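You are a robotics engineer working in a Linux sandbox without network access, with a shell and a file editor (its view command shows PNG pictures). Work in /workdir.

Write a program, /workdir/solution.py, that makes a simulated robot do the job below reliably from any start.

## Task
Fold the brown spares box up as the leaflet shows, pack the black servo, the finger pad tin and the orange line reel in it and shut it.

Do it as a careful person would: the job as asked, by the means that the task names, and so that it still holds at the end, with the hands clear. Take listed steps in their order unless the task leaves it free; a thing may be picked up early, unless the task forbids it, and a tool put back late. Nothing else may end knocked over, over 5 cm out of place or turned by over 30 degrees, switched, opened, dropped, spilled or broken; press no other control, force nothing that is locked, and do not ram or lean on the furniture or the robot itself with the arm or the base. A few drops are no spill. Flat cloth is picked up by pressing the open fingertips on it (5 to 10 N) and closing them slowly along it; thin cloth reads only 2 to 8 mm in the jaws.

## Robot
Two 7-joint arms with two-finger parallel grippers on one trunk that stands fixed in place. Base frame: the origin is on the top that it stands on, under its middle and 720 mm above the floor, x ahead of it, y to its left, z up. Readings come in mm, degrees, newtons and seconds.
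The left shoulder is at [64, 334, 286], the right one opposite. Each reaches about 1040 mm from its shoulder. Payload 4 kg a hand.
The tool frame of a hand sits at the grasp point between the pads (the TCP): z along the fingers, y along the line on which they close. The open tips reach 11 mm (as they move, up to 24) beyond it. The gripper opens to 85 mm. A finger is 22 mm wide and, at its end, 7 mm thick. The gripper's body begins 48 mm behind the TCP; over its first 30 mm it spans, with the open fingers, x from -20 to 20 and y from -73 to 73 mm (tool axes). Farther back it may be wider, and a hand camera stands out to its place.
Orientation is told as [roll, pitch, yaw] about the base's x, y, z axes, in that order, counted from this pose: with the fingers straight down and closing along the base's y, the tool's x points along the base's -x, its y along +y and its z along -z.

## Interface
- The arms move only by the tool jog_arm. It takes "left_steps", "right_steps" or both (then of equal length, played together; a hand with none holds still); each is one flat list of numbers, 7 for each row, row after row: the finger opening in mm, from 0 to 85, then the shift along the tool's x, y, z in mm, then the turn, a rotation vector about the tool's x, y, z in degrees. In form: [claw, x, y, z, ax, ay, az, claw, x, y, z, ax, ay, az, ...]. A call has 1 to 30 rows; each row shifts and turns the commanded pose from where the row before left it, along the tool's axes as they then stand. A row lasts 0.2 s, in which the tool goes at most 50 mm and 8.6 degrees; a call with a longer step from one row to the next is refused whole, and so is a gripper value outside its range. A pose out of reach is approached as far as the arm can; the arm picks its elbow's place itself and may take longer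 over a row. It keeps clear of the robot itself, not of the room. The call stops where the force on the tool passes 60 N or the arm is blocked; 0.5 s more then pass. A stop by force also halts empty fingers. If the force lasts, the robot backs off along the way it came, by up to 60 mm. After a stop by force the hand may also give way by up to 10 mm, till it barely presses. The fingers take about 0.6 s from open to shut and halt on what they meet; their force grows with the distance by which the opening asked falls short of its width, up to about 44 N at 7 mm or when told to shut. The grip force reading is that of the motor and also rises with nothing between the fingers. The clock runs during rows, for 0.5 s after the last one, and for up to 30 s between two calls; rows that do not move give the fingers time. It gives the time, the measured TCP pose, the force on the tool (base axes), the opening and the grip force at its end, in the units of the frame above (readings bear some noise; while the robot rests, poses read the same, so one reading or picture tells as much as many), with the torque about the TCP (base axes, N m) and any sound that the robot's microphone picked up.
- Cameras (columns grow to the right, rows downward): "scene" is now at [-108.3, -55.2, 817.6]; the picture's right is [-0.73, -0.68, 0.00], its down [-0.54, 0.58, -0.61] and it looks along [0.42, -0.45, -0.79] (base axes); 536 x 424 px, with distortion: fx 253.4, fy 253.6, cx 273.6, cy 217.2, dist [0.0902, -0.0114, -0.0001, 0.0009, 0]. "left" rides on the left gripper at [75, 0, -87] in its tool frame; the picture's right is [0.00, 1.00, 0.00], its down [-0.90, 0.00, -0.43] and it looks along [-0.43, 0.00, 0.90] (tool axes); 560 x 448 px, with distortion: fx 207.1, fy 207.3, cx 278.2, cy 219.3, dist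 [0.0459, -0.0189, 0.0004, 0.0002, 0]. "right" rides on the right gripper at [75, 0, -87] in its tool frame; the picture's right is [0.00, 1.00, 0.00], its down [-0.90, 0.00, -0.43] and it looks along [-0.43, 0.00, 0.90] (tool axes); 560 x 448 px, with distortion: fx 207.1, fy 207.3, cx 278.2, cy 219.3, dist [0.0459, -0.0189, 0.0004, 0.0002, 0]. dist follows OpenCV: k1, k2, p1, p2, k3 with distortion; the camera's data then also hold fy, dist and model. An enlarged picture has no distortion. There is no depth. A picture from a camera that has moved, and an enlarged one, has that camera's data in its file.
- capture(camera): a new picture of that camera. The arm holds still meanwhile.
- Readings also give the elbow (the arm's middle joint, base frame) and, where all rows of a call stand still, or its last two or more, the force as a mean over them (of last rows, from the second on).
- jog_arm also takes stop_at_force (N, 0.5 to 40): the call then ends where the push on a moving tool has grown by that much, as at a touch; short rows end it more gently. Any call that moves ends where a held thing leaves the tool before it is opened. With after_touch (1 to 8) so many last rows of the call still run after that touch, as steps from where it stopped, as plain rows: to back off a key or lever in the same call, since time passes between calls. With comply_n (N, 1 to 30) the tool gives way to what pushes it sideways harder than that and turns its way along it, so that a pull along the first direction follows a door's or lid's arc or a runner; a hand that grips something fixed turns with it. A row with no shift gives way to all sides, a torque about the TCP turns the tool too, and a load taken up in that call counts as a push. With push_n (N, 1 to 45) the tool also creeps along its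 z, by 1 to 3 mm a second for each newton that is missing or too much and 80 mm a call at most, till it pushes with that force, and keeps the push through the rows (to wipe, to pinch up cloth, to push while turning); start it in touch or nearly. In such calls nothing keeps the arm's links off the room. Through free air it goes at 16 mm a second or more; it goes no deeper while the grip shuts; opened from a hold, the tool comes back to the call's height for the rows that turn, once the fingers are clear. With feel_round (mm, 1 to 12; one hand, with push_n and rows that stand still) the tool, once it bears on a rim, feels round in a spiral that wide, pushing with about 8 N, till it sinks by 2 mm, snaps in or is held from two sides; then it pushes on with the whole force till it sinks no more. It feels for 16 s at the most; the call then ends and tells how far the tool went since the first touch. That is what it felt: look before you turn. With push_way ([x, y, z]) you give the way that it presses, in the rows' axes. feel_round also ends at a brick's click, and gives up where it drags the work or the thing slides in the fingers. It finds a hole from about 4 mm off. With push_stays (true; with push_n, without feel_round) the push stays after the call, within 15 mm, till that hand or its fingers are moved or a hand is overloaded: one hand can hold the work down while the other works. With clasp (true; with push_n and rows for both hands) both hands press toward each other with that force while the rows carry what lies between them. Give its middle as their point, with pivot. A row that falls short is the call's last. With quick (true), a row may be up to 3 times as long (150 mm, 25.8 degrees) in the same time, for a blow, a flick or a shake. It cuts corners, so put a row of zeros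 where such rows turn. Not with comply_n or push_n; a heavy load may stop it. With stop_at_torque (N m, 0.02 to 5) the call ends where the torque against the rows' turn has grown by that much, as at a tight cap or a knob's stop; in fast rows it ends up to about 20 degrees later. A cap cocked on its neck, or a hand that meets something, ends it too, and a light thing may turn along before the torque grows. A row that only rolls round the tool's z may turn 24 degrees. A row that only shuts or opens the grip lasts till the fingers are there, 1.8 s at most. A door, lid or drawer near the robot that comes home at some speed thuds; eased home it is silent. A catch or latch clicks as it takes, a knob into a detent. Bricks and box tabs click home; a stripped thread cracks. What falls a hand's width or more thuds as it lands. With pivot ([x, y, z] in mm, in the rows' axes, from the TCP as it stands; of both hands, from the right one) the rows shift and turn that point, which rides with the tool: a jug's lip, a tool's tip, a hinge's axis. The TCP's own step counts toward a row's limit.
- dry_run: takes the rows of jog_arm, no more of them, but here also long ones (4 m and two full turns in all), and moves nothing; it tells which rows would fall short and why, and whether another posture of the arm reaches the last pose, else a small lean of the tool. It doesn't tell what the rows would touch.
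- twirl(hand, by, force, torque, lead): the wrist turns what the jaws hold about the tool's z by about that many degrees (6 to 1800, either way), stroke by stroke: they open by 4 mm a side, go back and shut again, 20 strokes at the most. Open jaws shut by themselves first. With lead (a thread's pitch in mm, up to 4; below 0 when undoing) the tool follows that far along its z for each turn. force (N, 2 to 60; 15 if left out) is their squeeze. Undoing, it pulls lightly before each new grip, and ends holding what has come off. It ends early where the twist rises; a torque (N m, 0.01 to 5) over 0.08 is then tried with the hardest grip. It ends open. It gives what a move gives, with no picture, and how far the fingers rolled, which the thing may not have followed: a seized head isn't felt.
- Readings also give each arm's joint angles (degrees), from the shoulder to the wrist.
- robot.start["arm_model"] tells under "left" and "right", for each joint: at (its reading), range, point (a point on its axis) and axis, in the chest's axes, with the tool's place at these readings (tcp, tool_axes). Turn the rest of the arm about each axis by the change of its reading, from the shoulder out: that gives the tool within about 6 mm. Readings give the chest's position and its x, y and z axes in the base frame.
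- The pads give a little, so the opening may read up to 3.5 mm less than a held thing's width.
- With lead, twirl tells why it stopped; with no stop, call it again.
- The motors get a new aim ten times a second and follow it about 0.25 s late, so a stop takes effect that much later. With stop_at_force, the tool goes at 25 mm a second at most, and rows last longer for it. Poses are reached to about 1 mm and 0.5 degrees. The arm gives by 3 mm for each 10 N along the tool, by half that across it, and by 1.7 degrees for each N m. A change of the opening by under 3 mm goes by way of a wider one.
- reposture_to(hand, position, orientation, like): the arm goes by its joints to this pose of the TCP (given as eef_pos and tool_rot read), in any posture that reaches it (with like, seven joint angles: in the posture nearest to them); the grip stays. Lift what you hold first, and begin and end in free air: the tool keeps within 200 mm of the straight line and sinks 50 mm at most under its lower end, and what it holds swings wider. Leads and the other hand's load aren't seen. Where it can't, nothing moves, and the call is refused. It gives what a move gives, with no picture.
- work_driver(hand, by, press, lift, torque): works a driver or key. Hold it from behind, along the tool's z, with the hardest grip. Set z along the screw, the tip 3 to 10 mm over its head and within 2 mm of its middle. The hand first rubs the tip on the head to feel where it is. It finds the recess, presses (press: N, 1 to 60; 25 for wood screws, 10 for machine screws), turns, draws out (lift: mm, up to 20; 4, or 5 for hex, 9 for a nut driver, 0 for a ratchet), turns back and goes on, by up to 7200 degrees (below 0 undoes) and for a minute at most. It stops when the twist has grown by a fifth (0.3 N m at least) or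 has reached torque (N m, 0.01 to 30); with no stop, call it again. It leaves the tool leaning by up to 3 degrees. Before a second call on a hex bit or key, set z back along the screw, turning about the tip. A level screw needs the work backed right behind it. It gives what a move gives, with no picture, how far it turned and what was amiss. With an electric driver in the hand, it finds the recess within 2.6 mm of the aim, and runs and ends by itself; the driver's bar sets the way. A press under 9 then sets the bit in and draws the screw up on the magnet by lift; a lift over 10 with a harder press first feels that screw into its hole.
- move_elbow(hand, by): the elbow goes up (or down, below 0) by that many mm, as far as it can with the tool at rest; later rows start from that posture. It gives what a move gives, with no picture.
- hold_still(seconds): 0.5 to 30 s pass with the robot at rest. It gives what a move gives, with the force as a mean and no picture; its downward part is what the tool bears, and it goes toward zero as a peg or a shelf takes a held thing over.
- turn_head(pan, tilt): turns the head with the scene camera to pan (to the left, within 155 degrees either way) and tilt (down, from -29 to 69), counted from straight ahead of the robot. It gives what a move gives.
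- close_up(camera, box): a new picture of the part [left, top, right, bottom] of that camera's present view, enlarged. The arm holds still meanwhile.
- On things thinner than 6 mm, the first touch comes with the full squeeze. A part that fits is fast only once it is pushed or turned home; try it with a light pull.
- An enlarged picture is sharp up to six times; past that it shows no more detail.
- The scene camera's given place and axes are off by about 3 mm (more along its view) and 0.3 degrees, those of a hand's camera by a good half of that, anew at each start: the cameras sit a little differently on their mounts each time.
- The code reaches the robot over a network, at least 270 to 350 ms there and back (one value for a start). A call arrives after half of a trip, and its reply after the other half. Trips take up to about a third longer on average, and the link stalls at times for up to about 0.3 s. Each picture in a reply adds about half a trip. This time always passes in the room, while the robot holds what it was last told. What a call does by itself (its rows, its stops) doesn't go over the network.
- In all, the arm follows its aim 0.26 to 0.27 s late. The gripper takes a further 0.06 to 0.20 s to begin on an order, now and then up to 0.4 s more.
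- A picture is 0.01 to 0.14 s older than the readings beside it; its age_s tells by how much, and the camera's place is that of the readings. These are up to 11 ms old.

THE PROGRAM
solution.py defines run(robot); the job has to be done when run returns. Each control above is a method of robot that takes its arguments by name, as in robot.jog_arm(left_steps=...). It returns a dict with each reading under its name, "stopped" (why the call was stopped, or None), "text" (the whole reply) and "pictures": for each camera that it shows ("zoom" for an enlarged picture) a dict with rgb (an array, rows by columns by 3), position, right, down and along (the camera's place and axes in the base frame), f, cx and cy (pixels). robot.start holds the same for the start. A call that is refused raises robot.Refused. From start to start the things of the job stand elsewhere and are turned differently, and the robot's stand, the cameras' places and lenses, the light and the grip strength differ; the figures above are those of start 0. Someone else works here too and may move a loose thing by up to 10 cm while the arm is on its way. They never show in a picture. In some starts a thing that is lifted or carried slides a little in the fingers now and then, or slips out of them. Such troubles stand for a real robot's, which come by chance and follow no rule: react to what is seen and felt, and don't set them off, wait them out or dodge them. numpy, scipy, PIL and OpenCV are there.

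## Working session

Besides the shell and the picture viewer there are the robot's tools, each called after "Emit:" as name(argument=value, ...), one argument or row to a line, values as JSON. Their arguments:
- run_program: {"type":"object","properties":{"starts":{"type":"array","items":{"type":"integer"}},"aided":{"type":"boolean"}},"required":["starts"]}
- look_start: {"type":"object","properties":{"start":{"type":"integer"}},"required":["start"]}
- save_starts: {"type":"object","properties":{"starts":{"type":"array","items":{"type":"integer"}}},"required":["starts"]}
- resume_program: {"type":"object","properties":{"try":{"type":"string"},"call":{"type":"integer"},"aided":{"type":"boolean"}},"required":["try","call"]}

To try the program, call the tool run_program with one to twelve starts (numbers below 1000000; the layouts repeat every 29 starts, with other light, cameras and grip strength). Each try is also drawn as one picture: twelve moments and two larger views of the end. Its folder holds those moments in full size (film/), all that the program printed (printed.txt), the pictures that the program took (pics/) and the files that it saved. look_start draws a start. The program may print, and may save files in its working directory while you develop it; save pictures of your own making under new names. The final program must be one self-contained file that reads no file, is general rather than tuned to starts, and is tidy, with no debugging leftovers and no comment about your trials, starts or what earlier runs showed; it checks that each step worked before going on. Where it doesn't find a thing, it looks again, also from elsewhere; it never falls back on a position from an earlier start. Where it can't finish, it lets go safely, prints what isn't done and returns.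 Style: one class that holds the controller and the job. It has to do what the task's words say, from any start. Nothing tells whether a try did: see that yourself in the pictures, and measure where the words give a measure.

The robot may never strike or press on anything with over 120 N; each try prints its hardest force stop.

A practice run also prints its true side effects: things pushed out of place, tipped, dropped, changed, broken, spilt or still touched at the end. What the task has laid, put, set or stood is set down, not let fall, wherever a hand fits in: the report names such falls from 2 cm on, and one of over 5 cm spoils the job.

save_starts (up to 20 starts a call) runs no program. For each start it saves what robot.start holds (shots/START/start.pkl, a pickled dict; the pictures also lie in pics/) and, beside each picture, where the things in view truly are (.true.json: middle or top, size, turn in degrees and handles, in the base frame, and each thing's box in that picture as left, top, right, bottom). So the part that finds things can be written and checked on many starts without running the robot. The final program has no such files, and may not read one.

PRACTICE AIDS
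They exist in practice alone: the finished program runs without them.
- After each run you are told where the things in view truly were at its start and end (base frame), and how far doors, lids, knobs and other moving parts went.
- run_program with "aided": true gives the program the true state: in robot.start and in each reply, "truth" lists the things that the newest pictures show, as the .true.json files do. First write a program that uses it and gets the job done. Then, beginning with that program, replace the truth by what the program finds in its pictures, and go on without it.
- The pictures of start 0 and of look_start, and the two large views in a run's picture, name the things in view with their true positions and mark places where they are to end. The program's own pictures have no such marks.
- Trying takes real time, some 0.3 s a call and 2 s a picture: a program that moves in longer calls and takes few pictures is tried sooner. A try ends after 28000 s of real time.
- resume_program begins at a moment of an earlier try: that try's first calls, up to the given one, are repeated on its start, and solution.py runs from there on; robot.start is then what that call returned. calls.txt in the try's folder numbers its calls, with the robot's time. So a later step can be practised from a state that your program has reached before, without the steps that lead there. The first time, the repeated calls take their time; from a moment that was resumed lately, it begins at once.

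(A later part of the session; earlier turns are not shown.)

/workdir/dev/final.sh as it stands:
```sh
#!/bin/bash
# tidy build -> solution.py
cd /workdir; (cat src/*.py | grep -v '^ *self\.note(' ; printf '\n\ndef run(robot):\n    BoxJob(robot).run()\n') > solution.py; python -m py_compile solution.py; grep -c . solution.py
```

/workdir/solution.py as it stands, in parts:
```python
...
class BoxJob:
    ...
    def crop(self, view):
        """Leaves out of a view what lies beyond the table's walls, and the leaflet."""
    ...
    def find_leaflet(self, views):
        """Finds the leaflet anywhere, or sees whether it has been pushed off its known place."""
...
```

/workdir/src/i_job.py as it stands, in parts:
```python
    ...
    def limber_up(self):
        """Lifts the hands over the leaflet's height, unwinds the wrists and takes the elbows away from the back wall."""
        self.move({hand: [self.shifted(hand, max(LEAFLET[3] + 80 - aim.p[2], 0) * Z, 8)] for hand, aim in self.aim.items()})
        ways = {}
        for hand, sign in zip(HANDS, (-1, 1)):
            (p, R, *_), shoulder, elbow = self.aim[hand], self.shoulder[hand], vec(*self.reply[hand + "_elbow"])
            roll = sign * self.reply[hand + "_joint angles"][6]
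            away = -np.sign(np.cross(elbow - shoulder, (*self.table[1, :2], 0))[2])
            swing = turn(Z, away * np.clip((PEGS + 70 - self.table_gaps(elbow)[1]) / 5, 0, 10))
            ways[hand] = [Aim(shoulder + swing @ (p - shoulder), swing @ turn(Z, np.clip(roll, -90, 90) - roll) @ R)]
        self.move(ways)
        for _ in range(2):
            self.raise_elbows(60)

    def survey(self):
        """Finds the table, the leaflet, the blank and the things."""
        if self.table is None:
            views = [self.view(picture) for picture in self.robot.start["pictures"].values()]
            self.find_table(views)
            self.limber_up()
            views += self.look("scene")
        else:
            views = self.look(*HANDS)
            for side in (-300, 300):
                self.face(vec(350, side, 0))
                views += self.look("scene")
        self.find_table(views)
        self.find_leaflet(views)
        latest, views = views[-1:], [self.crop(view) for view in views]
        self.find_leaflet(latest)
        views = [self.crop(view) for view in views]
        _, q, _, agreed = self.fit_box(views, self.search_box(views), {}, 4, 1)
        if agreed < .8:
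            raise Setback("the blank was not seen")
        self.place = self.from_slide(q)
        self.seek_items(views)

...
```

Emit:
run_program(
  starts=[130,135,3],
  aided=true,
)

```text
start 130: the program ran to its end; ended at 7 s after 3 calls; force stops 0; side effects: none; picture: runs/082_start130/film.png
truly, at the start (base frame, mm): brown spares box middle [296.0, -409.0, 2.0], turned 15.0 degrees; black servo middle [473.0, -679.0, 10.0], turned -162.0 degrees; brown spares box inside top [295.0, -407.0, 3.0], turned 15.0 degrees; finger pad tin middle [517.0, -510.0, 10.0], turned 157.0 degrees; orange line reel middle [667.0, -415.0, 10.0], turned -84.0 degrees; leaflet middle [423.0, -12.0, 133.0], turned -54.0 degrees; brown spares box right side middle [408.0, -378.0, 2.0], turned to 0.0 degrees (shut 90.0, open 0.0); brown spares box right back ear middle [375.0, -261.0, 2.0], turned to 0.0 degrees (shut 90.0, open 0.0); brown spares box right front ear middle [440.0, -496.0, 2.0], turned to -0.0 degrees (shut 90.0, open 0.0); brown spares box right lid wing middle [334.0, -148.0, 2.0], turned to 0.0 degrees (shut 90.0, open 0.0); brown spares box back wall middle [263.0, -292.0, 2.0], turned to -0.0 degrees (shut 90.0, open 0.0); brown spares box front wall middle [328.0, -526.0, 2.0], turned to -0.0 degrees (shut 90.0, open 0.0); brown spares box wall top middle [335.0, -552.0, 2.0], turned to -0.0 degrees (shut 90.0, open 0.0); brown spares box inner wall middle [342.0, -579.0, 2.0], turned to 0.0 degrees (shut 90.0, open 0.0); brown spares box lid middle [233.0, -180.0, 2.0], turned to 0.0 degrees (shut 90.0, open 0.0); brown spares box left side middle [184.0, -439.0, 2.0], turned to 0.0 degrees (shut 90.0, open 0.0)
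truly, at the end (base frame, mm): brown spares box middle [296.0, -409.0, 2.0], turned 15.0 degrees; black servo middle [473.0, -679.0, 10.0], turned -162.0 degrees; brown spares box inside top [295.0, -407.0, 3.0], turned 15.0 degrees; finger pad tin middle [517.0, -510.0, 10.0], turned 157.0 degrees; orange line reel middle [667.0, -415.0, 10.0], turned -84.0 degrees; leaflet middle [423.0, -12.0, 133.0], turned -54.0 degrees; brown spares box right side middle [408.0, -378.0, 2.0], turned to 0.0 degrees (shut 90.0, open 0.0); brown spares box right back ear middle [375.0, -261.0, 2.0], turned to 0.0 degrees (shut 90.0, open 0.0); brown spares box right lid wing middle [334.0, -148.0, 2.0], turned to 0.0 degrees (shut 90.0, open 0.0); brown spares box right front ear middle [440.0, -496.0, 2.0], turned to -0.0 degrees (shut 90.0, open 0.0); brown spares box back wall middle [263.0, -292.0, 2.0], turned to -0.0 degrees (shut 90.0, open 0.0); brown spares box lid middle [233.0, -180.0, 2.0], turned to 0.0 degrees (shut 90.0, open 0.0); brown spares box front wall middle [328.0, -526.0, 2.0], turned to -0.0 degrees (shut 90.0, open 0.0); brown spares box wall top middle [335.0, -552.0, 2.0], turned to -0.0 degrees (shut 90.0, open 0.0); brown spares box lid flap middle [203.0, -72.0, 2.0], turned to 0.0 degrees (shut 90.0, open 0.0); brown spares box inner wall middle [342.0, -579.0, 2.0], turned to 0.0 degrees (shut 90.0, open 0.0)
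truly, parts that move: brown spares box right side turns from 90 (shut) to 0 (open) degrees: 0 at the start, 0 to 0 on the way, 0 at the end; brown spares box right back ear turns from 90 (shut) to 0 (open) degrees: 0 at the start, 0 to 0 on the way, 0 at the end; brown spares box right front ear turns from 90 (shut) to 0 (open) degrees: -0 at the start, -0 to -0 on the way, -0 at the end; brown spares box right lid wing turns from 90 (shut) to 0 (open) degrees: 0 at the start, 0 to 0 on the way, 0 at the end; brown spares box back wall turns from 90 (shut) to 0 (open) degrees: -0 at the start, -0 to -0 on the way, -0 at the end; brown spares box front wall turns from 90 (shut) to 0 (open) degrees: -0 at the start, -0 to -0 on the way, -0 at the end; brown spares box wall top turns from 90 (shut) to 0 (open) degrees: -0 at the start, -0 to -0 on the way, -0 at the end; brown spares box inner wall turns from 90 (shut) to 0 (open) degrees: 0 at the start, 0 to 0 on the way, 0 at the end
leaflet [430.  -9.   0.] -54 | leaflet [424.  -4.   0.] -54 | {'black servo': array([ 476., -670.,    0.]), 'finger pad tin': array([ 516., -506.,    0.]), 'orange line reel': array([ 652., -402.,    0.])}

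start 135: the program ran to its end; ended at 6 s after 3 calls; force stops 0; side effects: none; picture: runs/082_start135/film.png
truly, at the start (base frame, mm): brown spares box middle [306.0, -405.0, 2.0], turned 77.0 degrees; black servo middle [506.0, -663.0, 10.0], turned -108.0 degrees; brown spares box inside top [304.0, -405.0, 3.0], turned 77.0 degrees; finger pad tin middle [600.0, -481.0, 10.0], turned -133.0 degrees; orange line reel middle [431.0, -624.0, 10.0], turned 166.0 degrees; leaflet middle [534.0, -159.0, 133.0], turned -54.0 degrees; brown spares box left side middle [281.0, -519.0, 2.0], turned to 0.0 degrees (shut 90.0, open 0.0); brown spares box left back ear middle [163.0, -492.0, 2.0], turned to 0.0 degrees (shut 90.0, open 0.0); brown spares box right front ear middle [451.0, -319.0, 2.0], turned to -0.0 degrees (shut 90.0, open 0.0); brown spares box left front ear middle [400.0, -545.0, 2.0], turned to -0.0 degrees (shut 90.0, open 0.0); brown spares box right side middle [331.0, -292.0, 2.0], turned to 0.0 degrees (shut 90.0, open 0.0); brown spares box left lid wing middle [48.0, -457.0, 2.0], turned to 0.0 degrees (shut 90.0, open 0.0)
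truly, at the end (base frame, mm): brown spares box middle [306.0, -405.0, 2.0], turned 77.0 degrees; black servo middle [506.0, -663.0, 10.0], turned -108.0 degrees; brown spares box inside top [304.0, -405.0, 3.0], turned 77.0 degrees; finger pad tin middle [600.0, -481.0, 10.0], turned -133.0 degrees; orange line reel middle [431.0, -624.0, 10.0], turned 166.0 degrees; leaflet middle [534.0, -159.0, 133.0], turned -54.0 degrees; brown spares box right front ear middle [451.0, -319.0, 2.0], turned to -0.0 degrees (shut 90.0, open 0.0); brown spares box right side middle [331.0, -292.0, 2.0], turned to 0.0 degrees (shut 90.0, open 0.0); brown spares box left side middle [281.0, -519.0, 2.0], turned to 0.0 degrees (shut 90.0, open 0.0)
truly, parts that move: brown spares box left side turns from 90 (shut) to 0 (open) degrees: 0 at the start, 0 to 0 on the way, 0 at the end; brown spares box left back ear turns from 90 (shut) to 0 (open) degrees: 0 at the start, 0 to 0 on the way, 0 at the end; brown spares box right front ear turns from 90 (shut) to 0 (open) degrees: -0 at the start, -0 to -0 on the way, -0 at the end; brown spares box left front ear turns from 90 (shut) to 0 (open) degrees: -0 at the start, -0 to -0 on the way, -0 at the end; brown spares box right side turns from 90 (shut) to 0 (open) degrees: 0 at the start, 0 to 0 on the way, 0 at the end; brown spares box left lid wing turns from 90 (shut) to 0 (open) degrees: 0 at the start, 0 to 0 on the way, 0 at the end
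leaflet [ 534. -150.    0.] -56 | leaflet [ 537. -150.    0.] -56 | {'black servo': array([ 500., -654.,    0.]), 'finger pad tin': array([ 596., -478.,    0.]), 'orange line reel': array([ 428., -602.,    0.])}

start 3: the program ran to its end; ended at 10 s after 5 calls; force stops 0; side effects: none; picture: runs/082_start3/film.png
truly, at the start (base frame, mm): brown spares box middle [233.0, 197.0, 2.0], turned -5.0 degrees; black servo middle [169.0, -198.0, 10.0], turned 165.0 degrees; brown spares box inside top [233.0, 199.0, 3.0], turned -5.0 degrees; finger pad tin middle [261.0, -74.0, 10.0], turned -125.0 degrees; orange line reel middle [399.0, -44.0, 10.0], turned 27.0 degrees; leaflet middle [490.0, 226.0, 133.0], turned -90.0 degrees; brown spares box right lid wing middle [359.0, 428.0, 2.0], turned to 0.0 degrees (shut 90.0, open 0.0); brown spares box right back ear middle [358.0, 308.0, 2.0], turned to 0.0 degrees (shut 90.0, open 0.0); brown spares box right front ear middle [338.0, 65.0, 2.0], turned to -0.0 degrees (shut 90.0, open 0.0); brown spares box right side middle [348.0, 187.0, 2.0], turned to 0.0 degrees (shut 90.0, open 0.0); brown spares box lid middle [253.0, 434.0, 2.0], turned to 0.0 degrees (shut 90.0, open 0.0); brown spares box back wall middle [243.0, 318.0, 2.0], turned to -0.0 degrees (shut 90.0, open 0.0); brown spares box inner wall middle [218.0, 21.0, 2.0], turned to 0.0 degrees (shut 90.0, open 0.0); brown spares box lid flap middle [262.0, 545.0, 2.0], turned to 0.0 degrees (shut 90.0, open 0.0); brown spares box wall top middle [220.0, 49.0, 2.0], turned to -0.0 degrees (shut 90.0, open 0.0); brown spares box front wall middle [223.0, 76.0, 2.0], turned to -0.0 degrees (shut 90.0, open 0.0)
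truly, at the end (base frame, mm): brown spares box middle [233.0, 197.0, 2.0], turned -5.0 degrees; black servo middle [169.0, -198.0, 10.0], turned 165.0 degrees; brown spares box inside top [233.0, 199.0, 3.0], turned -5.0 degrees; finger pad tin middle [261.0, -74.0, 10.0], turned -125.0 degrees; orange line reel middle [399.0, -44.0, 10.0], turned 27.0 degrees; leaflet middle [490.0, 226.0, 133.0], turned -90.0 degrees; brown spares box right lid wing middle [359.0, 428.0, 2.0], turned to 0.0 degrees (shut 90.0, open 0.0); brown spares box right back ear middle [358.0, 308.0, 2.0], turned to 0.0 degrees (shut 90.0, open 0.0); brown spares box right front ear middle [338.0, 65.0, 2.0], turned to -0.0 degrees (shut 90.0, open 0.0); brown spares box lid middle [253.0, 434.0, 2.0], turned to 0.0 degrees (shut 90.0, open 0.0); brown spares box right side middle [348.0, 187.0, 2.0], turned to 0.0 degrees (shut 90.0, open 0.0); brown spares box back wall middle [243.0, 318.0, 2.0], turned to -0.0 degrees (shut 90.0, open 0.0); brown spares box inner wall middle [218.0, 21.0, 2.0], turned to 0.0 degrees (shut 90.0, open 0.0); brown spares box wall top middle [220.0, 49.0, 2.0], turned to -0.0 degrees (shut 90.0, open 0.0); brown spares box lid flap middle [262.0, 545.0, 2.0], turned to 0.0 degrees (shut 90.0, open 0.0); brown spares box front wall middle [223.0, 76.0, 2.0], turned to -0.0 degrees (shut 90.0, open 0.0)
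truly, parts that move: brown spares box right lid wing turns from 90 (shut) to 0 (open) degrees: 0 at the start, 0 to 0 on the way, 0 at the end; brown spares box right back ear turns from 90 (shut) to 0 (open) degrees: 0 at the start, 0 to 0 on the way, 0 at the end; brown spares box right front ear turns from 90 (shut) to 0 (open) degrees: -0 at the start, -0 to -0 on the way, -0 at the end; brown spares box right side turns from 90 (shut) to 0 (open) degrees: 0 at the start, 0 to 0 on the way, 0 at the end; brown spares box lid turns from 90 (shut) to 0 (open) degrees: 0 at the start, 0 to 0 on the way, 0 at the end; brown spares box back wall turns from 90 (shut) to 0 (open) degrees: -0 at the start, -0 to -0 on the way, -0 at the end; brown spares box inner wall turns from 90 (shut) to 0 (open) degrees: 0 at the start, 0 to 0 on the way, 0 at the end; brown spares box lid flap turns from 90 (shut) to 0 (open) degrees: 0 at the start, 0 to 0 on the way, 0 at the end
leaflet [488. 226.   0.] -90 | leaflet [496. 231.   0.] -89 | {'black servo': array([ 172., -190.,    0.]), 'finger pad tin': array([264., -74.,   0.]), 'orange line reel': array([392., -38.,   0.])}
```

```bash
cd /workdir && cp old/final_079.py solution.py
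```

```text
(no output)
```

```bash
cd /workdir && python - <<'E'
import sys
sys.path.insert(0,'dev'); from ed import sub
sub('src/i_job.py','''        latest, views = views[-1:], [self.crop(view) for view in views]
        self.find_leaflet(latest)
''','')
sub('src/i_job.py','"""Lifts the hands over the leaflet\'s height, unwinds the wrists and takes the elbows away from the back wall."""',
'"""Lifts the hands slowly over the leaflet\'s height, unwinds the wrists and takes the elbows away from the back wall."""')
E
bash dev/final.sh; awk 'length>140' solution.py | wc -l; python -c "import solution"; cp solution.py old/final_083.py; diff old/final_079.py solution.py
```

```text
1778
0
1279c1279,1282
<         """Sets a thing on a free spot of the table, off these slide paths."""
---
>         """Sets a thing on a free spot of the table, off these slide paths.
> 
>         If that fails even for a single path, the thing and the leaflet will be looked for anew.
>         """
1289c1292,1295
<             raise Setback(f"no free spot was found for the {name}")
---
>             if len(paths) == 1:
>                 del self.items[name]
>                 self.bumped = True
>             raise Setback(f"no hand reaches both the {name} and a free spot")
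1897c1903,1904
<         """Lifts the hands over the leaflet's height, unwinds the wrists and takes the elbows away from the back wall."""
---
>         """Lifts the hands slowly over the leaflet's height, unwinds the wrists and takes the elbows away from the back wall."""
>         self.move({hand: [self.shifted(hand, max(LEAFLET[3] + 80 - aim.p[2], 0) * Z, 8)] for hand, aim in self.aim.items()})
1901c1908
<             p, roll = vec(*p[:2], max(p[2], LEAFLET[3] + 80)), sign * self.reply[hand + "_joint angles"][6]
---
>             roll = sign * self.reply[hand + "_joint angles"][6]
1904c1911
<             ways[hand] = [Aim(p, R), Aim(shoulder + swing @ (p - shoulder), swing @ turn(Z, np.clip(roll, -90, 90) - roll) @ R)]
---
>             ways[hand] = [Aim(shoulder + swing @ (p - shoulder), swing @ turn(Z, np.clip(roll, -90, 90) - roll) @ R)]
```

Emit:
run_program(
  starts=[137,138,139,140,141,142,143,144,145,146,147,148],
)

```text
start 137: the program ran to its end; ended at 848 s after 355 calls; force stops 0; side effects: none; picture: runs/083_start137/film.png
truly, at the start (base frame, mm): brown spares box middle [180.0, 138.0, 2.0], turned 10.0 degrees; black servo middle [204.0, -116.0, 10.0], turned -159.0 degrees; brown spares box inside top [180.0, 139.0, 3.0], turned 10.0 degrees; finger pad tin middle [377.0, -39.0, 10.0], turned -118.0 degrees; orange line reel middle [377.0, -118.0, 10.0], turned 75.0 degrees; leaflet middle [468.0, 263.0, 133.0], turned -83.0 degrees; brown spares box right side middle [295.0, 158.0, 2.0], turned to 0.0 degrees (shut 90.0, open 0.0); brown spares box right front ear middle [316.0, 38.0, 2.0], turned to -0.0 degrees (shut 90.0, open 0.0); brown spares box right back ear middle [273.0, 277.0, 2.0], turned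 to 0.0 degrees (shut 90.0, open 0.0); brown spares box front wall middle [202.0, 18.0, 2.0], turned to -0.0 degrees (shut 90.0, open 0.0); brown spares box inner wall middle [211.0, -36.0, 2.0], turned to 0.0 degrees (shut 90.0, open 0.0); brown spares box back wall middle [159.0, 257.0, 2.0], turned to -0.0 degrees (shut 90.0, open 0.0); brown spares box right lid wing middle [242.0, 393.0, 2.0], turned to 0.0 degrees (shut 90.0, open 0.0); brown spares box wall top middle [207.0, -9.0, 2.0], turned to -0.0 degrees (shut 90.0, open 0.0)
truly, at the end (base frame, mm): brown spares box wall top middle [478.0, -187.0, 51.0], turned to 88.1 degrees (shut 90.0, open 0.0); brown spares box front wall middle [481.0, -189.0, 26.0], turned to 89.4 degrees (shut 90.0, open 0.0); brown spares box inner wall middle [475.0, -185.0, 27.0], turned to 91.1 degrees (shut 90.0, open 0.0); brown spares box lid flap middle [472.0, -182.0, 27.0], turned to 86.2 degrees (shut 90.0, open 0.0); brown spares box left side middle [347.0, -193.0, 26.0], turned to 89.4 degrees (shut 90.0, open 0.0); brown spares box left lid wing middle [349.0, -185.0, 30.0], turned to 96.8 degrees (shut 90.0, open 0.0); brown spares box lid middle [403.0, -120.0, 49.0], turned to 93.5 degrees (shut 90.0, open 0.0); brown spares box right lid wing middle [461.0, -59.0, 30.0], turned to 99.0 degrees (shut 90.0, open 0.0); brown spares box right side middle [469.0, -56.0, 26.0], turned to 89.4 degrees (shut 90.0, open 0.0); brown spares box back wall middle [335.0, -60.0, 26.0], turned to 87.5 degrees (shut 90.0, open 0.0); leaflet middle [468.0, 263.0, 133.0], turned -83.0 degrees
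truly, parts that move: brown spares box right side turns from 90 (shut) to 0 (open) degrees: 0 at the start, 0 to 161.1 on the way, 89.4 at the end; brown spares box right front ear turns from 90 (shut) to 0 (open) degrees: -0 at the start, -78.2 to 164.6 on the way, 89.6 at the end; brown spares box right back ear turns from 90 (shut) to 0 (open) degrees: 0 at the start, -78.2 to 151.9 on the way, 89.5 at the end; brown spares box front wall turns from 90 (shut) to 0 (open) degrees: -0 at the start, -0.1 to 90.8 on the way, 89.4 at the end; brown spares box inner wall turns from 90 (shut) to 0 (open) degrees: 0 at the start, 0 to 108.7 on the way, 91.1 at the end; brown spares box back wall turns from 90 (shut) to 0 (open) degrees: -0 at the start, -0.3 to 90.5 on the way, 87.5 at the end; brown spares box right lid wing turns from 90 (shut) to 0 (open) degrees: 0 at the start, 0 to 172 on the way, 99 at the end; brown spares box wall top turns from 90 (shut) to 0 (open) degrees: -0 at the start, -0 to 96.4 on the way, 88.1 at the end
The box is folded, packed and shut.

start 138: the program ran to its end; ended at 722 s after 296 calls; force stops 0; side effects: none; picture: runs/083_start138/film.png
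truly, at the start (base frame, mm): brown spares box middle [302.0, -366.0, 2.0], turned 64.0 degrees; black servo middle [438.0, -623.0, 10.0], turned 22.0 degrees; brown spares box inside top [300.0, -366.0, 3.0], turned 64.0 degrees; finger pad tin middle [540.0, -514.0, 10.0], turned -79.0 degrees; orange line reel middle [651.0, -454.0, 10.0], turned 101.0 degrees; brown spares box right front ear middle [463.0, -317.0, 2.0], turned to -0.0 degrees (shut 90.0, open 0.0); leaflet middle [569.0, -141.0, 133.0], turned -48.0 degrees; brown spares box wall top middle [436.0, -433.0, 2.0], turned to -0.0 degrees (shut 90.0, open 0.0); brown spares box inner wall middle [460.0, -445.0, 2.0], turned to 0.0 degrees (shut 90.0, open 0.0); brown spares box front wall middle [411.0, -420.0, 2.0], turned to -0.0 degrees (shut 90.0, open 0.0); brown spares box right side middle [354.0, -262.0, 2.0], turned to 0.0 degrees (shut 90.0, open 0.0); brown spares box left front ear middle [360.0, -525.0, 2.0], turned to -0.0 degrees (shut 90.0, open 0.0); brown spares box right back ear middle [245.0, -209.0, 2.0], turned to 0.0 degrees (shut 90.0, open 0.0); brown spares box left side middle [250.0, -470.0, 2.0], turned to 0.0 degrees (shut 90.0, open 0.0); brown spares box back wall middle [193.0, -312.0, 2.0], turned to -0.0 degrees (shut 90.0, open 0.0); brown spares box right lid wing middle [134.0, -164.0, 2.0], turned to 0.0 degrees (shut 90.0, open 0.0)
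truly, at the end (base frame, mm): brown spares box middle [379.0, -321.0, 2.0], turned 29.0 degrees; brown spares box wall top middle [425.0, -402.0, 51.0], turned to 89.1 degrees (shut 90.0, open 0.0); brown spares box front wall middle [427.0, -405.0, 26.0], turned to 89.4 degrees (shut 90.0, open 0.0); brown spares box inner wall middle [423.0, -399.0, 27.0], turned to 90.1 degrees (shut 90.0, open 0.0); brown spares box back wall middle [331.0, -236.0, 26.0], turned to 87.6 degrees (shut 90.0, open 0.0); brown spares box left side middle [299.0, -366.0, 26.0], turned to 89.5 degrees (shut 90.0, open 0.0); brown spares box left lid wing middle [304.0, -358.0, 29.0], turned to 99.0 degrees (shut 90.0, open 0.0); brown spares box lid middle [376.0, -315.0, 48.0], turned to 93.9 degrees (shut 90.0, open 0.0); brown spares box right side middle [459.0, -276.0, 26.0], turned to 89.5 degrees (shut 90.0, open 0.0); leaflet middle [569.0, -141.0, 133.0], turned -48.0 degrees
truly, parts that move: brown spares box right front ear turns from 90 (shut) to 0 (open) degrees: -0 at the start, -77.2 to 158.3 on the way, 89.6 at the end; brown spares box wall top turns from 90 (shut) to 0 (open) degrees: -0 at the start, -0 to 91.8 on the way, 89.1 at the end; brown spares box inner wall turns from 90 (shut) to 0 (open) degrees: 0 at the start, 0 to 108.5 on the way, 90.1 at the end; brown spares box front wall turns from 90 (shut) to 0 (open) degrees: -0 at the start, -0.1 to 90.8 on the way, 89.4 at the end; brown spares box right side turns from 90 (shut) to 0 (open) degrees: 0 at the start, -0.1 to 160.9 on the way, 89.5 at the end; brown spares box left front ear turns from 90 (shut) to 0 (open) degrees: -0 at the start, -77.7 to 157.7 on the way, 89.6 at the end; brown spares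 box right back ear turns from 90 (shut) to 0 (open) degrees: 0 at the start, -77.2 to 152.7 on the way, 89.5 at the end; brown spares box left side turns from 90 (shut) to 0 (open) degrees: 0 at the start, 0 to 161 on the way, 89.5 at the end
The box is folded, packed and shut.

start 139: the program ran to its end; ended at 781 s after 336 calls; force stops 0; side effects: none; picture: runs/083_start139/film.png
truly, at the start (base frame, mm): brown spares box middle [196.0, 104.0, 2.0], turned -18.0 degrees; black servo middle [166.0, -173.0, 10.0], turned 113.0 degrees; brown spares box inside top [197.0, 105.0, 3.0], turned -18.0 degrees; finger pad tin middle [352.0, -264.0, 10.0], turned 137.0 degrees; orange line reel middle [313.0, -115.0, 10.0], turned 150.0 degrees; leaflet middle [521.0, 86.0, 133.0], turned -95.0 degrees; brown spares box right back ear middle [344.0, 183.0, 2.0], turned to 0.0 degrees (shut 90.0, open 0.0); brown spares box right side middle [307.0, 68.0, 2.0], turned to 0.0 degrees (shut 90.0, open 0.0); brown spares box right lid wing middle [372.0, 300.0, 2.0], turned to 0.0 degrees (shut 90.0, open 0.0); brown spares box right front ear middle [269.0, -49.0, 2.0], turned to -0.0 degrees (shut 90.0, open 0.0); brown spares box back wall middle [234.0, 219.0, 2.0], turned to -0.0 degrees (shut 90.0, open 0.0); brown spares box lid middle [269.0, 329.0, 2.0], turned to 0.0 degrees (shut 90.0, open 0.0)
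truly, at the end (base frame, mm): brown spares box back wall middle [297.0, 284.0, 26.0], turned to 89.2 degrees (shut 90.0, open 0.0); brown spares box right side middle [363.0, 168.0, 26.0], turned to 89.5 degrees (shut 90.0, open 0.0); brown spares box lid middle [275.0, 196.0, 48.0], turned to 92.4 degrees (shut 90.0, open 0.0); tape roll middle [616.0, 450.0, 562.0], turned -90.0 degrees; leaflet middle [521.0, 86.0, 133.0], turned -95.0 degrees
truly, parts that move: brown spares box right back ear turns from 90 (shut) to 0 (open) degrees: 0 at the start, -78.6 to 149.1 on the way, 89.5 at the end; brown spares box right side turns from 90 (shut) to 0 (open) degrees: 0 at the start, 0 to 161.3 on the way, 89.5 at the end; brown spares box right lid wing turns from 90 (shut) to 0 (open) degrees: 0 at the start, 0 to 172 on the way, 98 at the end; brown spares box right front ear turns from 90 (shut) to 0 (open) degrees: -0 at the start, -78.7 to 152 on the way, 89.6 at the end; brown spares box back wall turns from 90 (shut) to 0 (open) degrees: -0 at the start, -0.3 to 90.5 on the way, 89.2 at the end; brown spares box lid turns from 90 (shut) to 0 (open) degrees: 0 at the start, -0.4 to 92.4 on the way, 92.4 at the end; brown spares box inner wall turns from 90 (shut) to 0 (open) degrees: 0 at the start, 0 to 110.4 on the way, 90 at the end; brown spares box wall top turns from 90 (shut) to 0 (open) degrees: -0 at the start, -0 to 97 on the way, 89.2 at the end
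The box is folded, packed and shut.

start 140: the program ran to its end; ended at 770 s after 346 calls; force stops 0; side effects: none; picture: runs/083_start140/film.png
truly, at the start (base frame, mm): brown spares box middle [233.0, -232.0, 2.0], turned 59.0 degrees; black servo middle [480.0, -580.0, 10.0], turned 70.0 degrees; brown spares box inside top [231.0, -231.0, 3.0], turned 59.0 degrees; finger pad tin middle [500.0, -407.0, 10.0], turned 125.0 degrees; orange line reel middle [431.0, -452.0, 10.0], turned 155.0 degrees; leaflet middle [356.0, 37.0, 133.0], turned -44.0 degrees; brown spares box inner wall middle [384.0, -324.0, 2.0], turned to 0.0 degrees (shut 90.0, open 0.0); brown spares box right side middle [293.0, -133.0, 2.0], turned to 0.0 degrees (shut 90.0, open 0.0); brown spares box wall top middle [360.0, -310.0, 2.0], turned to -0.0 degrees (shut 90.0, open 0.0); brown spares box right front ear middle [398.0, -197.0, 2.0], turned to -0.0 degrees (shut 90.0, open 0.0); brown spares box front wall middle [336.0, -295.0, 2.0], turned to -0.0 degrees (shut 90.0, open 0.0); brown spares box right back ear middle [190.0, -70.0, 2.0], turned to 0.0 degrees (shut 90.0, open 0.0); brown spares box left front ear middle [277.0, -395.0, 2.0], turned to -0.0 degrees (shut 90.0, open 0.0); brown spares box back wall middle [129.0, -169.0, 2.0], turned to -0.0 degrees (shut 90.0, open 0.0); brown spares box right lid wing middle [83.0, -16.0, 2.0], turned to 0.0 degrees (shut 90.0, open 0.0); brown spares box left side middle [172.0, -331.0, 2.0], turned to 0.0 degrees (shut 90.0, open 0.0)
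truly, at the end (base frame, mm): brown spares box middle [447.0, -315.0, 2.0], turned 68.0 degrees; leaflet middle [356.0, 37.0, 133.0], turned -44.0 degrees; brown spares box left side middle [413.0, -401.0, 26.0], turned to 89.5 degrees (shut 90.0, open 0.0); brown spares box left front ear middle [511.0, -408.0, 26.0], turned to 89.6 degrees (shut 90.0, open 0.0); brown spares box right back ear middle [384.0, -221.0, 26.0], turned to 89.4 degrees (shut 90.0, open 0.0); brown spares box wall top middle [534.0, -350.0, 51.0], turned to 84.4 degrees (shut 90.0, open 0.0); brown spares box back wall middle [356.0, -279.0, 26.0], turned to 87.6 degrees (shut 90.0, open 0.0); brown spares box inner wall middle [530.0, -348.0, 27.0], turned to 94.8 degrees (shut 90.0, open 0.0); brown spares box lid flap middle [526.0, -347.0, 25.0], turned to 85.6 degrees (shut 90.0, open 0.0); brown spares box front wall middle [537.0, -351.0, 26.0], turned to 89.4 degrees (shut 90.0, open 0.0); brown spares box lid middle [441.0, -313.0, 48.0], turned to 94.1 degrees (shut 90.0, open 0.0); brown spares box right lid wing middle [474.0, -235.0, 29.0], turned to 98.4 degrees (shut 90.0, open 0.0); brown spares box right side middle [481.0, -230.0, 26.0], turned to 89.5 degrees (shut 90.0, open 0.0)
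truly, parts that move: brown spares box inner wall turns from 90 (shut) to 0 (open) degrees: 0 at the start, 0 to 108.9 on the way, 94.8 at the end; brown spares box right side turns from 90 (shut) to 0 (open) degrees: 0 at the start, -0.1 to 160.9 on the way, 89.5 at the end; brown spares box wall top turns from 90 (shut) to 0 (open) degrees: -0 at the start, -0 to 96.4 on the way, 84.4 at the end; brown spares box right front ear turns from 90 (shut) to 0 (open) degrees: -0 at the start, -77.4 to 161.1 on the way, 89.6 at the end; brown spares box front wall turns from 90 (shut) to 0 (open) degrees: -0 at the start, -0 to 90.8 on the way, 89.4 at the end; brown spares box right back ear turns from 90 (shut) to 0 (open) degrees: 0 at the start, -77.4 to 151.9 on the way, 89.4 at the end; brown spares box left front ear turns from 90 (shut) to 0 (open) degrees: -0 at the start, -78 to 153.2 on the way, 89.6 at the end; brown spares box back wall turns from 90 (shut) to 0 (open) degrees: -0 at the start, -1.3 to 90.5 on the way, 87.6 at the end
The box is folded, packed and shut.

start 141: the program ran to its end; ended at 1101 s after 453 calls; force stops 0; side effects: none; picture: runs/083_start141/film.png
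truly, at the start (base frame, mm): brown spares box middle [54.0, -174.0, 2.0], turned -1.0 degrees; black servo middle [-1.0, -428.0, 10.0], turned -11.0 degrees; brown spares box inside top [54.0, -172.0, 3.0], turned -1.0 degrees; finger pad tin middle [203.0, -419.0, 10.0], turned 81.0 degrees; orange line reel middle [311.0, -499.0, 10.0], turned 159.0 degrees; leaflet middle [422.0, -210.0, 133.0], turned -89.0 degrees; brown spares box right front ear middle [168.0, -298.0, 2.0], turned to -0.0 degrees (shut 90.0, open 0.0); brown spares box right back ear middle [171.0, -55.0, 2.0], turned to 0.0 degrees (shut 90.0, open 0.0); brown spares box right side middle [170.0, -175.0, 2.0], turned to 0.0 degrees (shut 90.0, open 0.0)
truly, at the end (base frame, mm): brown spares box middle [203.0, -177.0, 2.0], turned -2.0 degrees; brown spares box wall top middle [201.0, -270.0, 51.0], turned to 90.0 degrees (shut 90.0, open 0.0); brown spares box front wall middle [200.0, -274.0, 26.0], turned to 89.4 degrees (shut 90.0, open 0.0); brown spares box inner wall middle [201.0, -267.0, 26.0], turned to 89.1 degrees (shut 90.0, open 0.0); brown spares box lid flap middle [201.0, -262.0, 29.0], turned to 86.8 degrees (shut 90.0, open 0.0); leaflet middle [422.0, -210.0, 133.0], turned -89.0 degrees; brown spares box right side middle [295.0, -180.0, 26.0], turned to 89.3 degrees (shut 90.0, open 0.0); brown spares box lid middle [204.0, -170.0, 50.0], turned to 92.8 degrees (shut 90.0, open 0.0); brown spares box back wall middle [207.0, -79.0, 26.0], turned to 87.5 degrees (shut 90.0, open 0.0); brown spares box left lid wing middle [120.0, -170.0, 31.0], turned to 99.1 degrees (shut 90.0, open 0.0); brown spares box left side middle [112.0, -174.0, 26.0], turned to 89.3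 degrees (shut 90.0, open 0.0)
truly, parts that move: brown spares box right front ear turns from 90 (shut) to 0 (open) degrees: -0 at the start, -77.6 to 155.4 on the way, 89.6 at the end; brown spares box right back ear turns from 90 (shut) to 0 (open) degrees: 0 at the start, -77.5 to 151.1 on the way, 89.4 at the end; brown spares box right side turns from 90 (shut) to 0 (open) degrees: 0 at the start, -0.1 to 160.9 on the way, 89.3 at the end; brown spares box inner wall turns from 90 (shut) to 0 (open) degrees: 0 at the start, 0 to 109.5 on the way, 89.1 at the end; brown spares box wall top turns from 90 (shut) to 0 (open) degrees: -0 at the start, -0 to 96.9 on the way, 90 at the end; brown spares box front wall turns from 90 (shut) to 0 (open) degrees: -0 at the start, -0.1 to 90.8 on the way, 89.4 at the end; brown spares box left front ear turns from 90 (shut) to 0 (open) degrees: -0 at the start, -77.6 to 159.3 on the way, 89.6 at the end; brown spares box left side turns from 90 (shut) to 0 (open) degrees: 0 at the start, 0 to 161 on the way, 89.3 at the end
The box is folded, packed and shut.

start 142: the program ran to its end; ended at 815 s after 332 calls; force stops 0; side effects: none; picture: runs/083_start142/film.png
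truly, at the start (base frame, mm): brown spares box middle [306.0, -320.0, 2.0], turned 54.0 degrees; black servo middle [420.0, -565.0, 10.0], turned -48.0 degrees; brown spares box inside top [305.0, -319.0, 3.0], turned 54.0 degrees; finger pad tin middle [281.0, -540.0, 10.0], turned -85.0 degrees; orange line reel middle [494.0, -511.0, 10.0], turned 144.0 degrees; leaflet middle [470.0, -71.0, 133.0], turned -45.0 degrees; brown spares box right front ear middle [473.0, -297.0, 2.0], turned to -0.0 degrees (shut 90.0, open 0.0); brown spares box inner wall middle [450.0, -423.0, 2.0], turned to 0.0 degrees (shut 90.0, open 0.0); brown spares box wall top middle [427.0, -407.0, 2.0], turned to -0.0 degrees (shut 90.0, open 0.0); brown spares box front wall middle [405.0, -390.0, 2.0], turned to -0.0 degrees (shut 90.0, open 0.0); brown spares box right side middle [374.0, -225.0, 2.0], turned to 0.0 degrees (shut 90.0, open 0.0); brown spares box right back ear middle [276.0, -155.0, 2.0], turned to 0.0 degrees (shut 90.0, open 0.0); brown spares box right lid wing middle [173.0, -93.0, 2.0], turned to 0.0 degrees (shut 90.0, open 0.0); brown spares box left front ear middle [338.0, -485.0, 2.0], turned to -0.0 degrees (shut 90.0, open 0.0); brown spares box left side middle [238.0, -414.0, 2.0], turned to 0.0 degrees (shut 90.0, open 0.0); brown spares box back wall middle [208.0, -249.0, 2.0], turned to -0.0 degrees (shut 90.0, open 0.0)
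truly, at the end (base frame, mm): brown spares box left side middle [343.0, -426.0, 26.0], turned to 89.5 degrees (shut 90.0, open 0.0); brown spares box wall top middle [469.0, -392.0, 51.0], turned to 85.1 degrees (shut 90.0, open 0.0); leaflet middle [470.0, -71.0, 133.0], turned -45.0 degrees; brown spares box inner wall middle [466.0, -390.0, 27.0], turned to 94.0 degrees (shut 90.0, open 0.0); brown spares box right back ear middle [338.0, -244.0, 26.0], turned to 89.5 degrees (shut 90.0, open 0.0); brown spares box lid middle [382.0, -343.0, 48.0], turned to 94.1 degrees (shut 90.0, open 0.0); brown spares box back wall middle [303.0, -298.0, 26.0], turned to 87.6 degrees (shut 90.0, open 0.0); brown spares box right side middle [433.0, -266.0, 26.0], turned to 89.5 degrees (shut 90.0, open 0.0)
truly, parts that move: brown spares box right front ear turns from 90 (shut) to 0 (open) degrees: -0 at the start, -78 to 153 on the way, 89.6 at the end; brown spares box inner wall turns from 90 (shut) to 0 (open) degrees: 0 at the start, 0 to 108.6 on the way, 94 at the end; brown spares box wall top turns from 90 (shut) to 0 (open) degrees: -0 at the start, -0 to 96.5 on the way, 85.1 at the end; brown spares box front wall turns from 90 (shut) to 0 (open) degrees: -0 at the start, -0 to 91 on the way, 89.4 at the end; brown spares box right side turns from 90 (shut) to 0 (open) degrees: 0 at the start, 0 to 161 on the way, 89.5 at the end; brown spares box right back ear turns from 90 (shut) to 0 (open) degrees: 0 at the start, -78 to 158.4 on the way, 89.5 at the end; brown spares box right lid wing turns from 90 (shut) to 0 (open) degrees: 0 at the start, 0 to 172 on the way, 98.3 at the end; brown spares box left front ear turns from 90 (shut) to 0 (open) degrees: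 -0 at the start, -77.7 to 147.1 on the way, 89.6 at the end
The box is folded, packed and shut.

start 143: the program ran to its end; ended at 929 s after 400 calls; force stops 0; side effects: none; picture: runs/083_start143/film.png
truly, at the start (base frame, mm): brown spares box middle [275.0, -396.0, 2.0], turned 76.0 degrees; black servo middle [494.0, -643.0, 10.0], turned 160.0 degrees; brown spares box inside top [274.0, -396.0, 3.0], turned 76.0 degrees; finger pad tin middle [543.0, -478.0, 10.0], turned -59.0 degrees; orange line reel middle [586.0, -366.0, 10.0], turned -113.0 degrees; brown spares box right front ear middle [421.0, -312.0, 2.0], turned to -0.0 degrees (shut 90.0, open 0.0); leaflet middle [440.0, -32.0, 133.0], turned -45.0 degrees; brown spares box inner wall middle [447.0, -437.0, 2.0], turned to 0.0 degrees (shut 90.0, open 0.0); brown spares box wall top middle [420.0, -431.0, 2.0], turned to -0.0 degrees (shut 90.0, open 0.0); brown spares box front wall middle [393.0, -424.0, 2.0], turned to -0.0 degrees (shut 90.0, open 0.0); brown spares box right side middle [302.0, -283.0, 2.0], turned to 0.0 degrees (shut 90.0, open 0.0); brown spares box left front ear middle [367.0, -537.0, 2.0], turned to -0.0 degrees (shut 90.0, open 0.0); brown spares box left side middle [248.0, -509.0, 2.0], turned to 0.0 degrees (shut 90.0, open 0.0); brown spares box right back ear middle [185.0, -255.0, 2.0], turned to 0.0 degrees (shut 90.0, open 0.0); brown spares box back wall middle [157.0, -368.0, 2.0], turned to -0.0 degrees (shut 90.0, open 0.0)
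truly, at the end (base frame, mm): brown spares box middle [383.0, -334.0, 2.0], turned 51.0 degrees; leaflet middle [440.0, -32.0, 133.0], turned -45.0 degrees; brown spares box left side middle [325.0, -405.0, 26.0], turned to 89.5 degrees (shut 90.0, open 0.0); brown spares box wall top middle [455.0, -392.0, 51.0], turned to 87.6 degrees (shut 90.0, open 0.0); brown spares box inner wall middle [452.0, -390.0, 27.0], turned to 91.6 degrees (shut 90.0, open 0.0); brown spares box back wall middle [307.0, -272.0, 26.0], turned to 87.6 degrees (shut 90.0, open 0.0); brown spares box lid middle [377.0, -329.0, 48.0], turned to 94.2 degrees (shut 90.0, open 0.0); brown spares box right side middle [440.0, -262.0, 26.0], turned to 89.5 degrees (shut 90.0, open 0.0)
truly, parts that move: brown spares box right front ear turns from 90 (shut) to 0 (open) degrees: -0 at the start, -60.1 to 151.3 on the way, 89.6 at the end; brown spares box inner wall turns from 90 (shut) to 0 (open) degrees: 0 at the start, 0 to 107.2 on the way, 91.6 at the end; brown spares box wall top turns from 90 (shut) to 0 (open) degrees: -0 at the start, -0 to 96.9 on the way, 87.6 at the end; brown spares box front wall turns from 90 (shut) to 0 (open) degrees: -0 at the start, -0.1 to 90.6 on the way, 89.4 at the end; brown spares box right side turns from 90 (shut) to 0 (open) degrees: 0 at the start, -0.1 to 155.2 on the way, 89.5 at the end; brown spares box left front ear turns from 90 (shut) to 0 (open) degrees: -0 at the start, -77 to 153.1 on the way, 89.6 at the end; brown spares box left side turns from 90 (shut) to 0 (open) degrees: 0 at the start, 0 to 160.8 on the way, 89.5 at the end; brown spares box right back ear turns from 90 (shut) to 0 (open) degrees: 0 at the start, -51.3 to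 152.2 on the way, 89.4 at the end
The box is folded, packed and shut.

start 144: the program ran to its end; ended at 708 s after 317 calls; force stops 0; side effects: none; picture: runs/083_start144/film.png
truly, at the start (base frame, mm): brown spares box middle [271.0, -289.0, 2.0], turned 51.0 degrees; black servo middle [452.0, -433.0, 10.0], turned -166.0 degrees; brown spares box inside top [270.0, -288.0, 3.0], turned 51.0 degrees; finger pad tin middle [336.0, -542.0, 10.0], turned 69.0 degrees; orange line reel middle [517.0, -495.0, 10.0], turned -101.0 degrees; brown spares box right front ear middle [439.0, -275.0, 2.0], turned to -0.0 degrees (shut 90.0, open 0.0); leaflet middle [411.0, -31.0, 133.0], turned -49.0 degrees; brown spares box inner wall middle [409.0, -399.0, 2.0], turned to 0.0 degrees (shut 90.0, open 0.0); brown spares box wall top middle [388.0, -382.0, 2.0], turned to -0.0 degrees (shut 90.0, open 0.0); brown spares box front wall middle [366.0, -365.0, 2.0], turned to -0.0 degrees (shut 90.0, open 0.0); brown spares box right side middle [344.0, -198.0, 2.0], turned to 0.0 degrees (shut 90.0, open 0.0); brown spares box left front ear middle [295.0, -456.0, 2.0], turned to -0.0 degrees (shut 90.0, open 0.0); brown spares box right back ear middle [249.0, -123.0, 2.0], turned to 0.0 degrees (shut 90.0, open 0.0); brown spares box left side middle [199.0, -380.0, 2.0], turned to 0.0 degrees (shut 90.0, open 0.0); brown spares box right lid wing middle [149.0, -56.0, 2.0], turned to 0.0 degrees (shut 90.0, open 0.0); brown spares box back wall middle [176.0, -214.0, 2.0], turned to -0.0 degrees (shut 90.0, open 0.0)
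truly, at the end (base frame, mm): brown spares box middle [385.0, -337.0, 2.0], turned 56.0 degrees; leaflet middle [411.0, -31.0, 133.0], turned -49.0 degrees; brown spares box left side middle [334.0, -413.0, 26.0], turned to 89.6 degrees (shut 90.0, open 0.0); brown spares box wall top middle [463.0, -389.0, 51.0], turned to 85.9 degrees (shut 90.0, open 0.0); brown spares box front wall middle [465.0, -391.0, 26.0], turned to 89.4 degrees (shut 90.0, open 0.0); brown spares box inner wall middle [459.0, -387.0, 27.0], turned to 93.2 degrees (shut 90.0, open 0.0); brown spares box lid flap middle [456.0, -385.0, 27.0], turned to 86.2 degrees (shut 90.0, open 0.0); brown spares box back wall middle [304.0, -283.0, 26.0], turned to 87.5 degrees (shut 90.0, open 0.0); brown spares box lid middle [379.0, -333.0, 49.0], turned to 93.5 degrees (shut 90.0, open 0.0); brown spares box right side middle [436.0, -261.0, 26.0], turned to 89.4 degrees (shut 90.0, open 0.0)
truly, parts that move: brown spares box right front ear turns from 90 (shut) to 0 (open) degrees: -0 at the start, -77.8 to 146 on the way, 89.6 at the end; brown spares box inner wall turns from 90 (shut) to 0 (open) degrees: 0 at the start, 0 to 108 on the way, 93.2 at the end; brown spares box wall top turns from 90 (shut) to 0 (open) degrees: -0 at the start, -0 to 96.4 on the way, 85.9 at the end; brown spares box front wall turns from 90 (shut) to 0 (open) degrees: -0 at the start, -0 to 91.2 on the way, 89.4 at the end; brown spares box right side turns from 90 (shut) to 0 (open) degrees: 0 at the start, 0 to 161 on the way, 89.4 at the end; brown spares box left front ear turns from 90 (shut) to 0 (open) degrees: -0 at the start, -78.3 to 150.5 on the way, 89.6 at the end; brown spares box right back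 ear turns from 90 (shut) to 0 (open) degrees: 0 at the start, -77.7 to 147.2 on the way, 89.5 at the end; brown spares box left side turns from 90 (shut) to 0 (open) degrees: 0 at the start, 0 to 161.2 on the way, 89.6 at the end
The box is folded, packed and shut.

start 145: the program ran to its end; ended at 766 s after 321 calls; force stops 0; side effects: none; picture: runs/083_start145/film.png
truly, at the start (base frame, mm): brown spares box middle [274.0, -395.0, 2.0], turned 76.0 degrees; black servo middle [477.0, -571.0, 10.0], turned -32.0 degrees; brown spares box inside top [272.0, -394.0, 3.0], turned 76.0 degrees; finger pad tin middle [426.0, -644.0, 10.0], turned 170.0 degrees; orange line reel middle [608.0, -422.0, 10.0], turned 155.0 degrees; leaflet middle [529.0, -107.0, 133.0], turned -44.0 degrees; brown spares box left side middle [247.0, -507.0, 2.0], turned to 0.0 degrees (shut 90.0, open 0.0); brown spares box left front ear middle [366.0, -536.0, 2.0], turned to -0.0 degrees (shut 90.0, open 0.0); brown spares box left back ear middle [130.0, -479.0, 2.0], turned to 0.0 degrees (shut 90.0, open 0.0); brown spares box right side middle [301.0, -282.0, 2.0], turned to 0.0 degrees (shut 90.0, open 0.0); brown spares box right front ear middle [420.0, -311.0, 2.0], turned to -0.0 degrees (shut 90.0, open 0.0); brown spares box right back ear middle [184.0, -253.0, 2.0], turned to 0.0 degrees (shut 90.0, open 0.0)
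truly, at the end (base frame, mm): brown spares box middle [384.0, -330.0, 2.0], turned 56.0 degrees; brown spares box left side middle [333.0, -407.0, 26.0], turned to 89.4 degrees (shut 90.0, open 0.0); brown spares box wall top middle [461.0, -383.0, 51.0], turned to 86.4 degrees (shut 90.0, open 0.0); brown spares box front wall middle [464.0, -384.0, 26.0], turned to 89.4 degrees (shut 90.0, open 0.0); brown spares box inner wall middle [458.0, -380.0, 27.0], turned to 92.8 degrees (shut 90.0, open 0.0); brown spares box back wall middle [303.0, -276.0, 26.0], turned to 87.5 degrees (shut 90.0, open 0.0); brown spares box lid middle [378.0, -327.0, 48.0], turned to 93.7 degrees (shut 90.0, open 0.0); leaflet middle [529.0, -107.0, 133.0], turned -44.0 degrees; brown spares box right side middle [435.0, -254.0, 26.0], turned to 89.6 degrees (shut 90.0, open 0.0)
truly, parts that move: brown spares box left side turns from 90 (shut) to 0 (open) degrees: 0 at the start, 0 to 160.7 on the way, 89.4 at the end; brown spares box left front ear turns from 90 (shut) to 0 (open) degrees: -0 at the start, -76.7 to 149.7 on the way, 89.6 at the end; brown spares box left back ear turns from 90 (shut) to 0 (open) degrees: 0 at the start, -76.6 to 159.9 on the way, 89.5 at the end; brown spares box right side turns from 90 (shut) to 0 (open) degrees: 0 at the start, -0.1 to 161.1 on the way, 89.6 at the end; brown spares box right front ear turns from 90 (shut) to 0 (open) degrees: -0 at the start, -78.2 to 156.1 on the way, 89.6 at the end; brown spares box right back ear turns from 90 (shut) to 0 (open) degrees: 0 at the start, -78.1 to 150.9 on the way, 89.4 at the end; brown spares box wall top turns from 90 (shut) to 0 (open) degrees: -0 at the start, -0 to 96.4 on the way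, 86.4 at the end; brown spares box inner wall turns from 90 (shut) to 0 (open) degrees: 0 at the start, 0 to 108.7 on the way, 92.8 at the end
The box is folded, packed and shut.

start 146: the program ran to its end; ended at 1163 s after 542 calls; force stops 0; side effects: pressed on partition with the arm or base; picture: runs/083_start146/film.png
truly, at the start (base frame, mm): brown spares box middle [182.0, 86.0, 2.0], turned 17.0 degrees; black servo middle [147.0, -233.0, 10.0], turned -152.0 degrees; brown spares box inside top [182.0, 87.0, 3.0], turned 17.0 degrees; finger pad tin middle [56.0, -216.0, 10.0], turned -157.0 degrees; orange line reel middle [272.0, -225.0, 10.0], turned 97.0 degrees; brown spares box right front ear middle [328.0, 1.0, 2.0], turned to -0.0 degrees (shut 90.0, open 0.0); leaflet middle [523.0, 153.0, 133.0], turned -92.0 degrees; brown spares box wall top middle [225.0, -57.0, 2.0], turned to -0.0 degrees (shut 90.0, open 0.0); brown spares box inner wall middle [232.0, -84.0, 2.0], turned to 0.0 degrees (shut 90.0, open 0.0); brown spares box front wall middle [217.0, -31.0, 2.0], turned to -0.0 degrees (shut 90.0, open 0.0); brown spares box right side middle [294.0, 119.0, 2.0], turned to 0.0 degrees (shut 90.0, open 0.0); brown spares box left front ear middle [106.0, -65.0, 2.0], turned to -0.0 degrees (shut 90.0, open 0.0); brown spares box right back ear middle [259.0, 234.0, 2.0], turned to 0.0 degrees (shut 90.0, open 0.0); brown spares box left side middle [71.0, 52.0, 2.0], turned to 0.0 degrees (shut 90.0, open 0.0); brown spares box back wall middle [148.0, 202.0, 2.0], turned to -0.0 degrees (shut 90.0, open 0.0)
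truly, at the end (base frame, mm): brown spares box middle [325.0, -303.0, 2.0], turned 28.0 degrees; black servo middle [303.0, -261.0, 13.0], turned -142.0 degrees; brown spares box inside top [325.0, -302.0, 3.0], turned 28.0 degrees; finger pad tin middle [313.0, 259.0, 10.0], turned -156.0 degrees; orange line reel middle [580.0, -491.0, 10.0], turned -123.0 degrees; brown spares box wall top middle [369.0, -386.0, 51.0], turned to 89.3 degrees (shut 90.0, open 0.0); brown spares box front wall middle [370.0, -389.0, 26.0], turned to 89.4 degrees (shut 90.0, open 0.0); brown spares box inner wall middle [367.0, -382.0, 27.0], turned to 89.9 degrees (shut 90.0, open 0.0); brown spares box right side middle [406.0, -260.0, 26.0], turned to 89.9 degrees (shut 90.0, open 0.0); brown spares box left side middle [244.0, -346.0, 26.0], turned to 89.2 degrees (shut 90.0, open 0.0); brown spares box right back ear middle [338.0, -190.0, 26.0], turned to 87.5 degrees (shut 90.0, open 0.0); brown spares box left back ear middle [224.0, -248.0, 26.0], turned to 84.1 degrees (shut 90.0, open 0.0); brown spares box back wall middle [269.0, -196.0, 2.0], turned to 0.0 degrees (shut 90.0, open 0.0)
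truly, parts that move: brown spares box right front ear turns from 90 (shut) to 0 (open) degrees: -0 at the start, -78.9 to 161.2 on the way, 89.6 at the end; brown spares box wall top turns from 90 (shut) to 0 (open) degrees: -0 at the start, -0 to 96.6 on the way, 89.3 at the end; brown spares box inner wall turns from 90 (shut) to 0 (open) degrees: 0 at the start, 0 to 109 on the way, 89.9 at the end; brown spares box front wall turns from 90 (shut) to 0 (open) degrees: -0 at the start, -0.1 to 91 on the way, 89.4 at the end; brown spares box right side turns from 90 (shut) to 0 (open) degrees: 0 at the start, 0 to 161.3 on the way, 89.9 at the end; brown spares box left front ear turns from 90 (shut) to 0 (open) degrees: -0 at the start, -78.3 to 148.4 on the way, 89.6 at the end; brown spares box right back ear turns from 90 (shut) to 0 (open) degrees: 0 at the start, -78.9 to 155 on the way, 87.5 at the end; brown spares box left side turns from 90 (shut) to 0 (open) degrees: 0 at the start, 0 to 161.2 on the way, 89.2 at the end
Not finished, as no free way for the arms. Not folded: back wall, lid. Not packed: finger pad tin, orange line reel.

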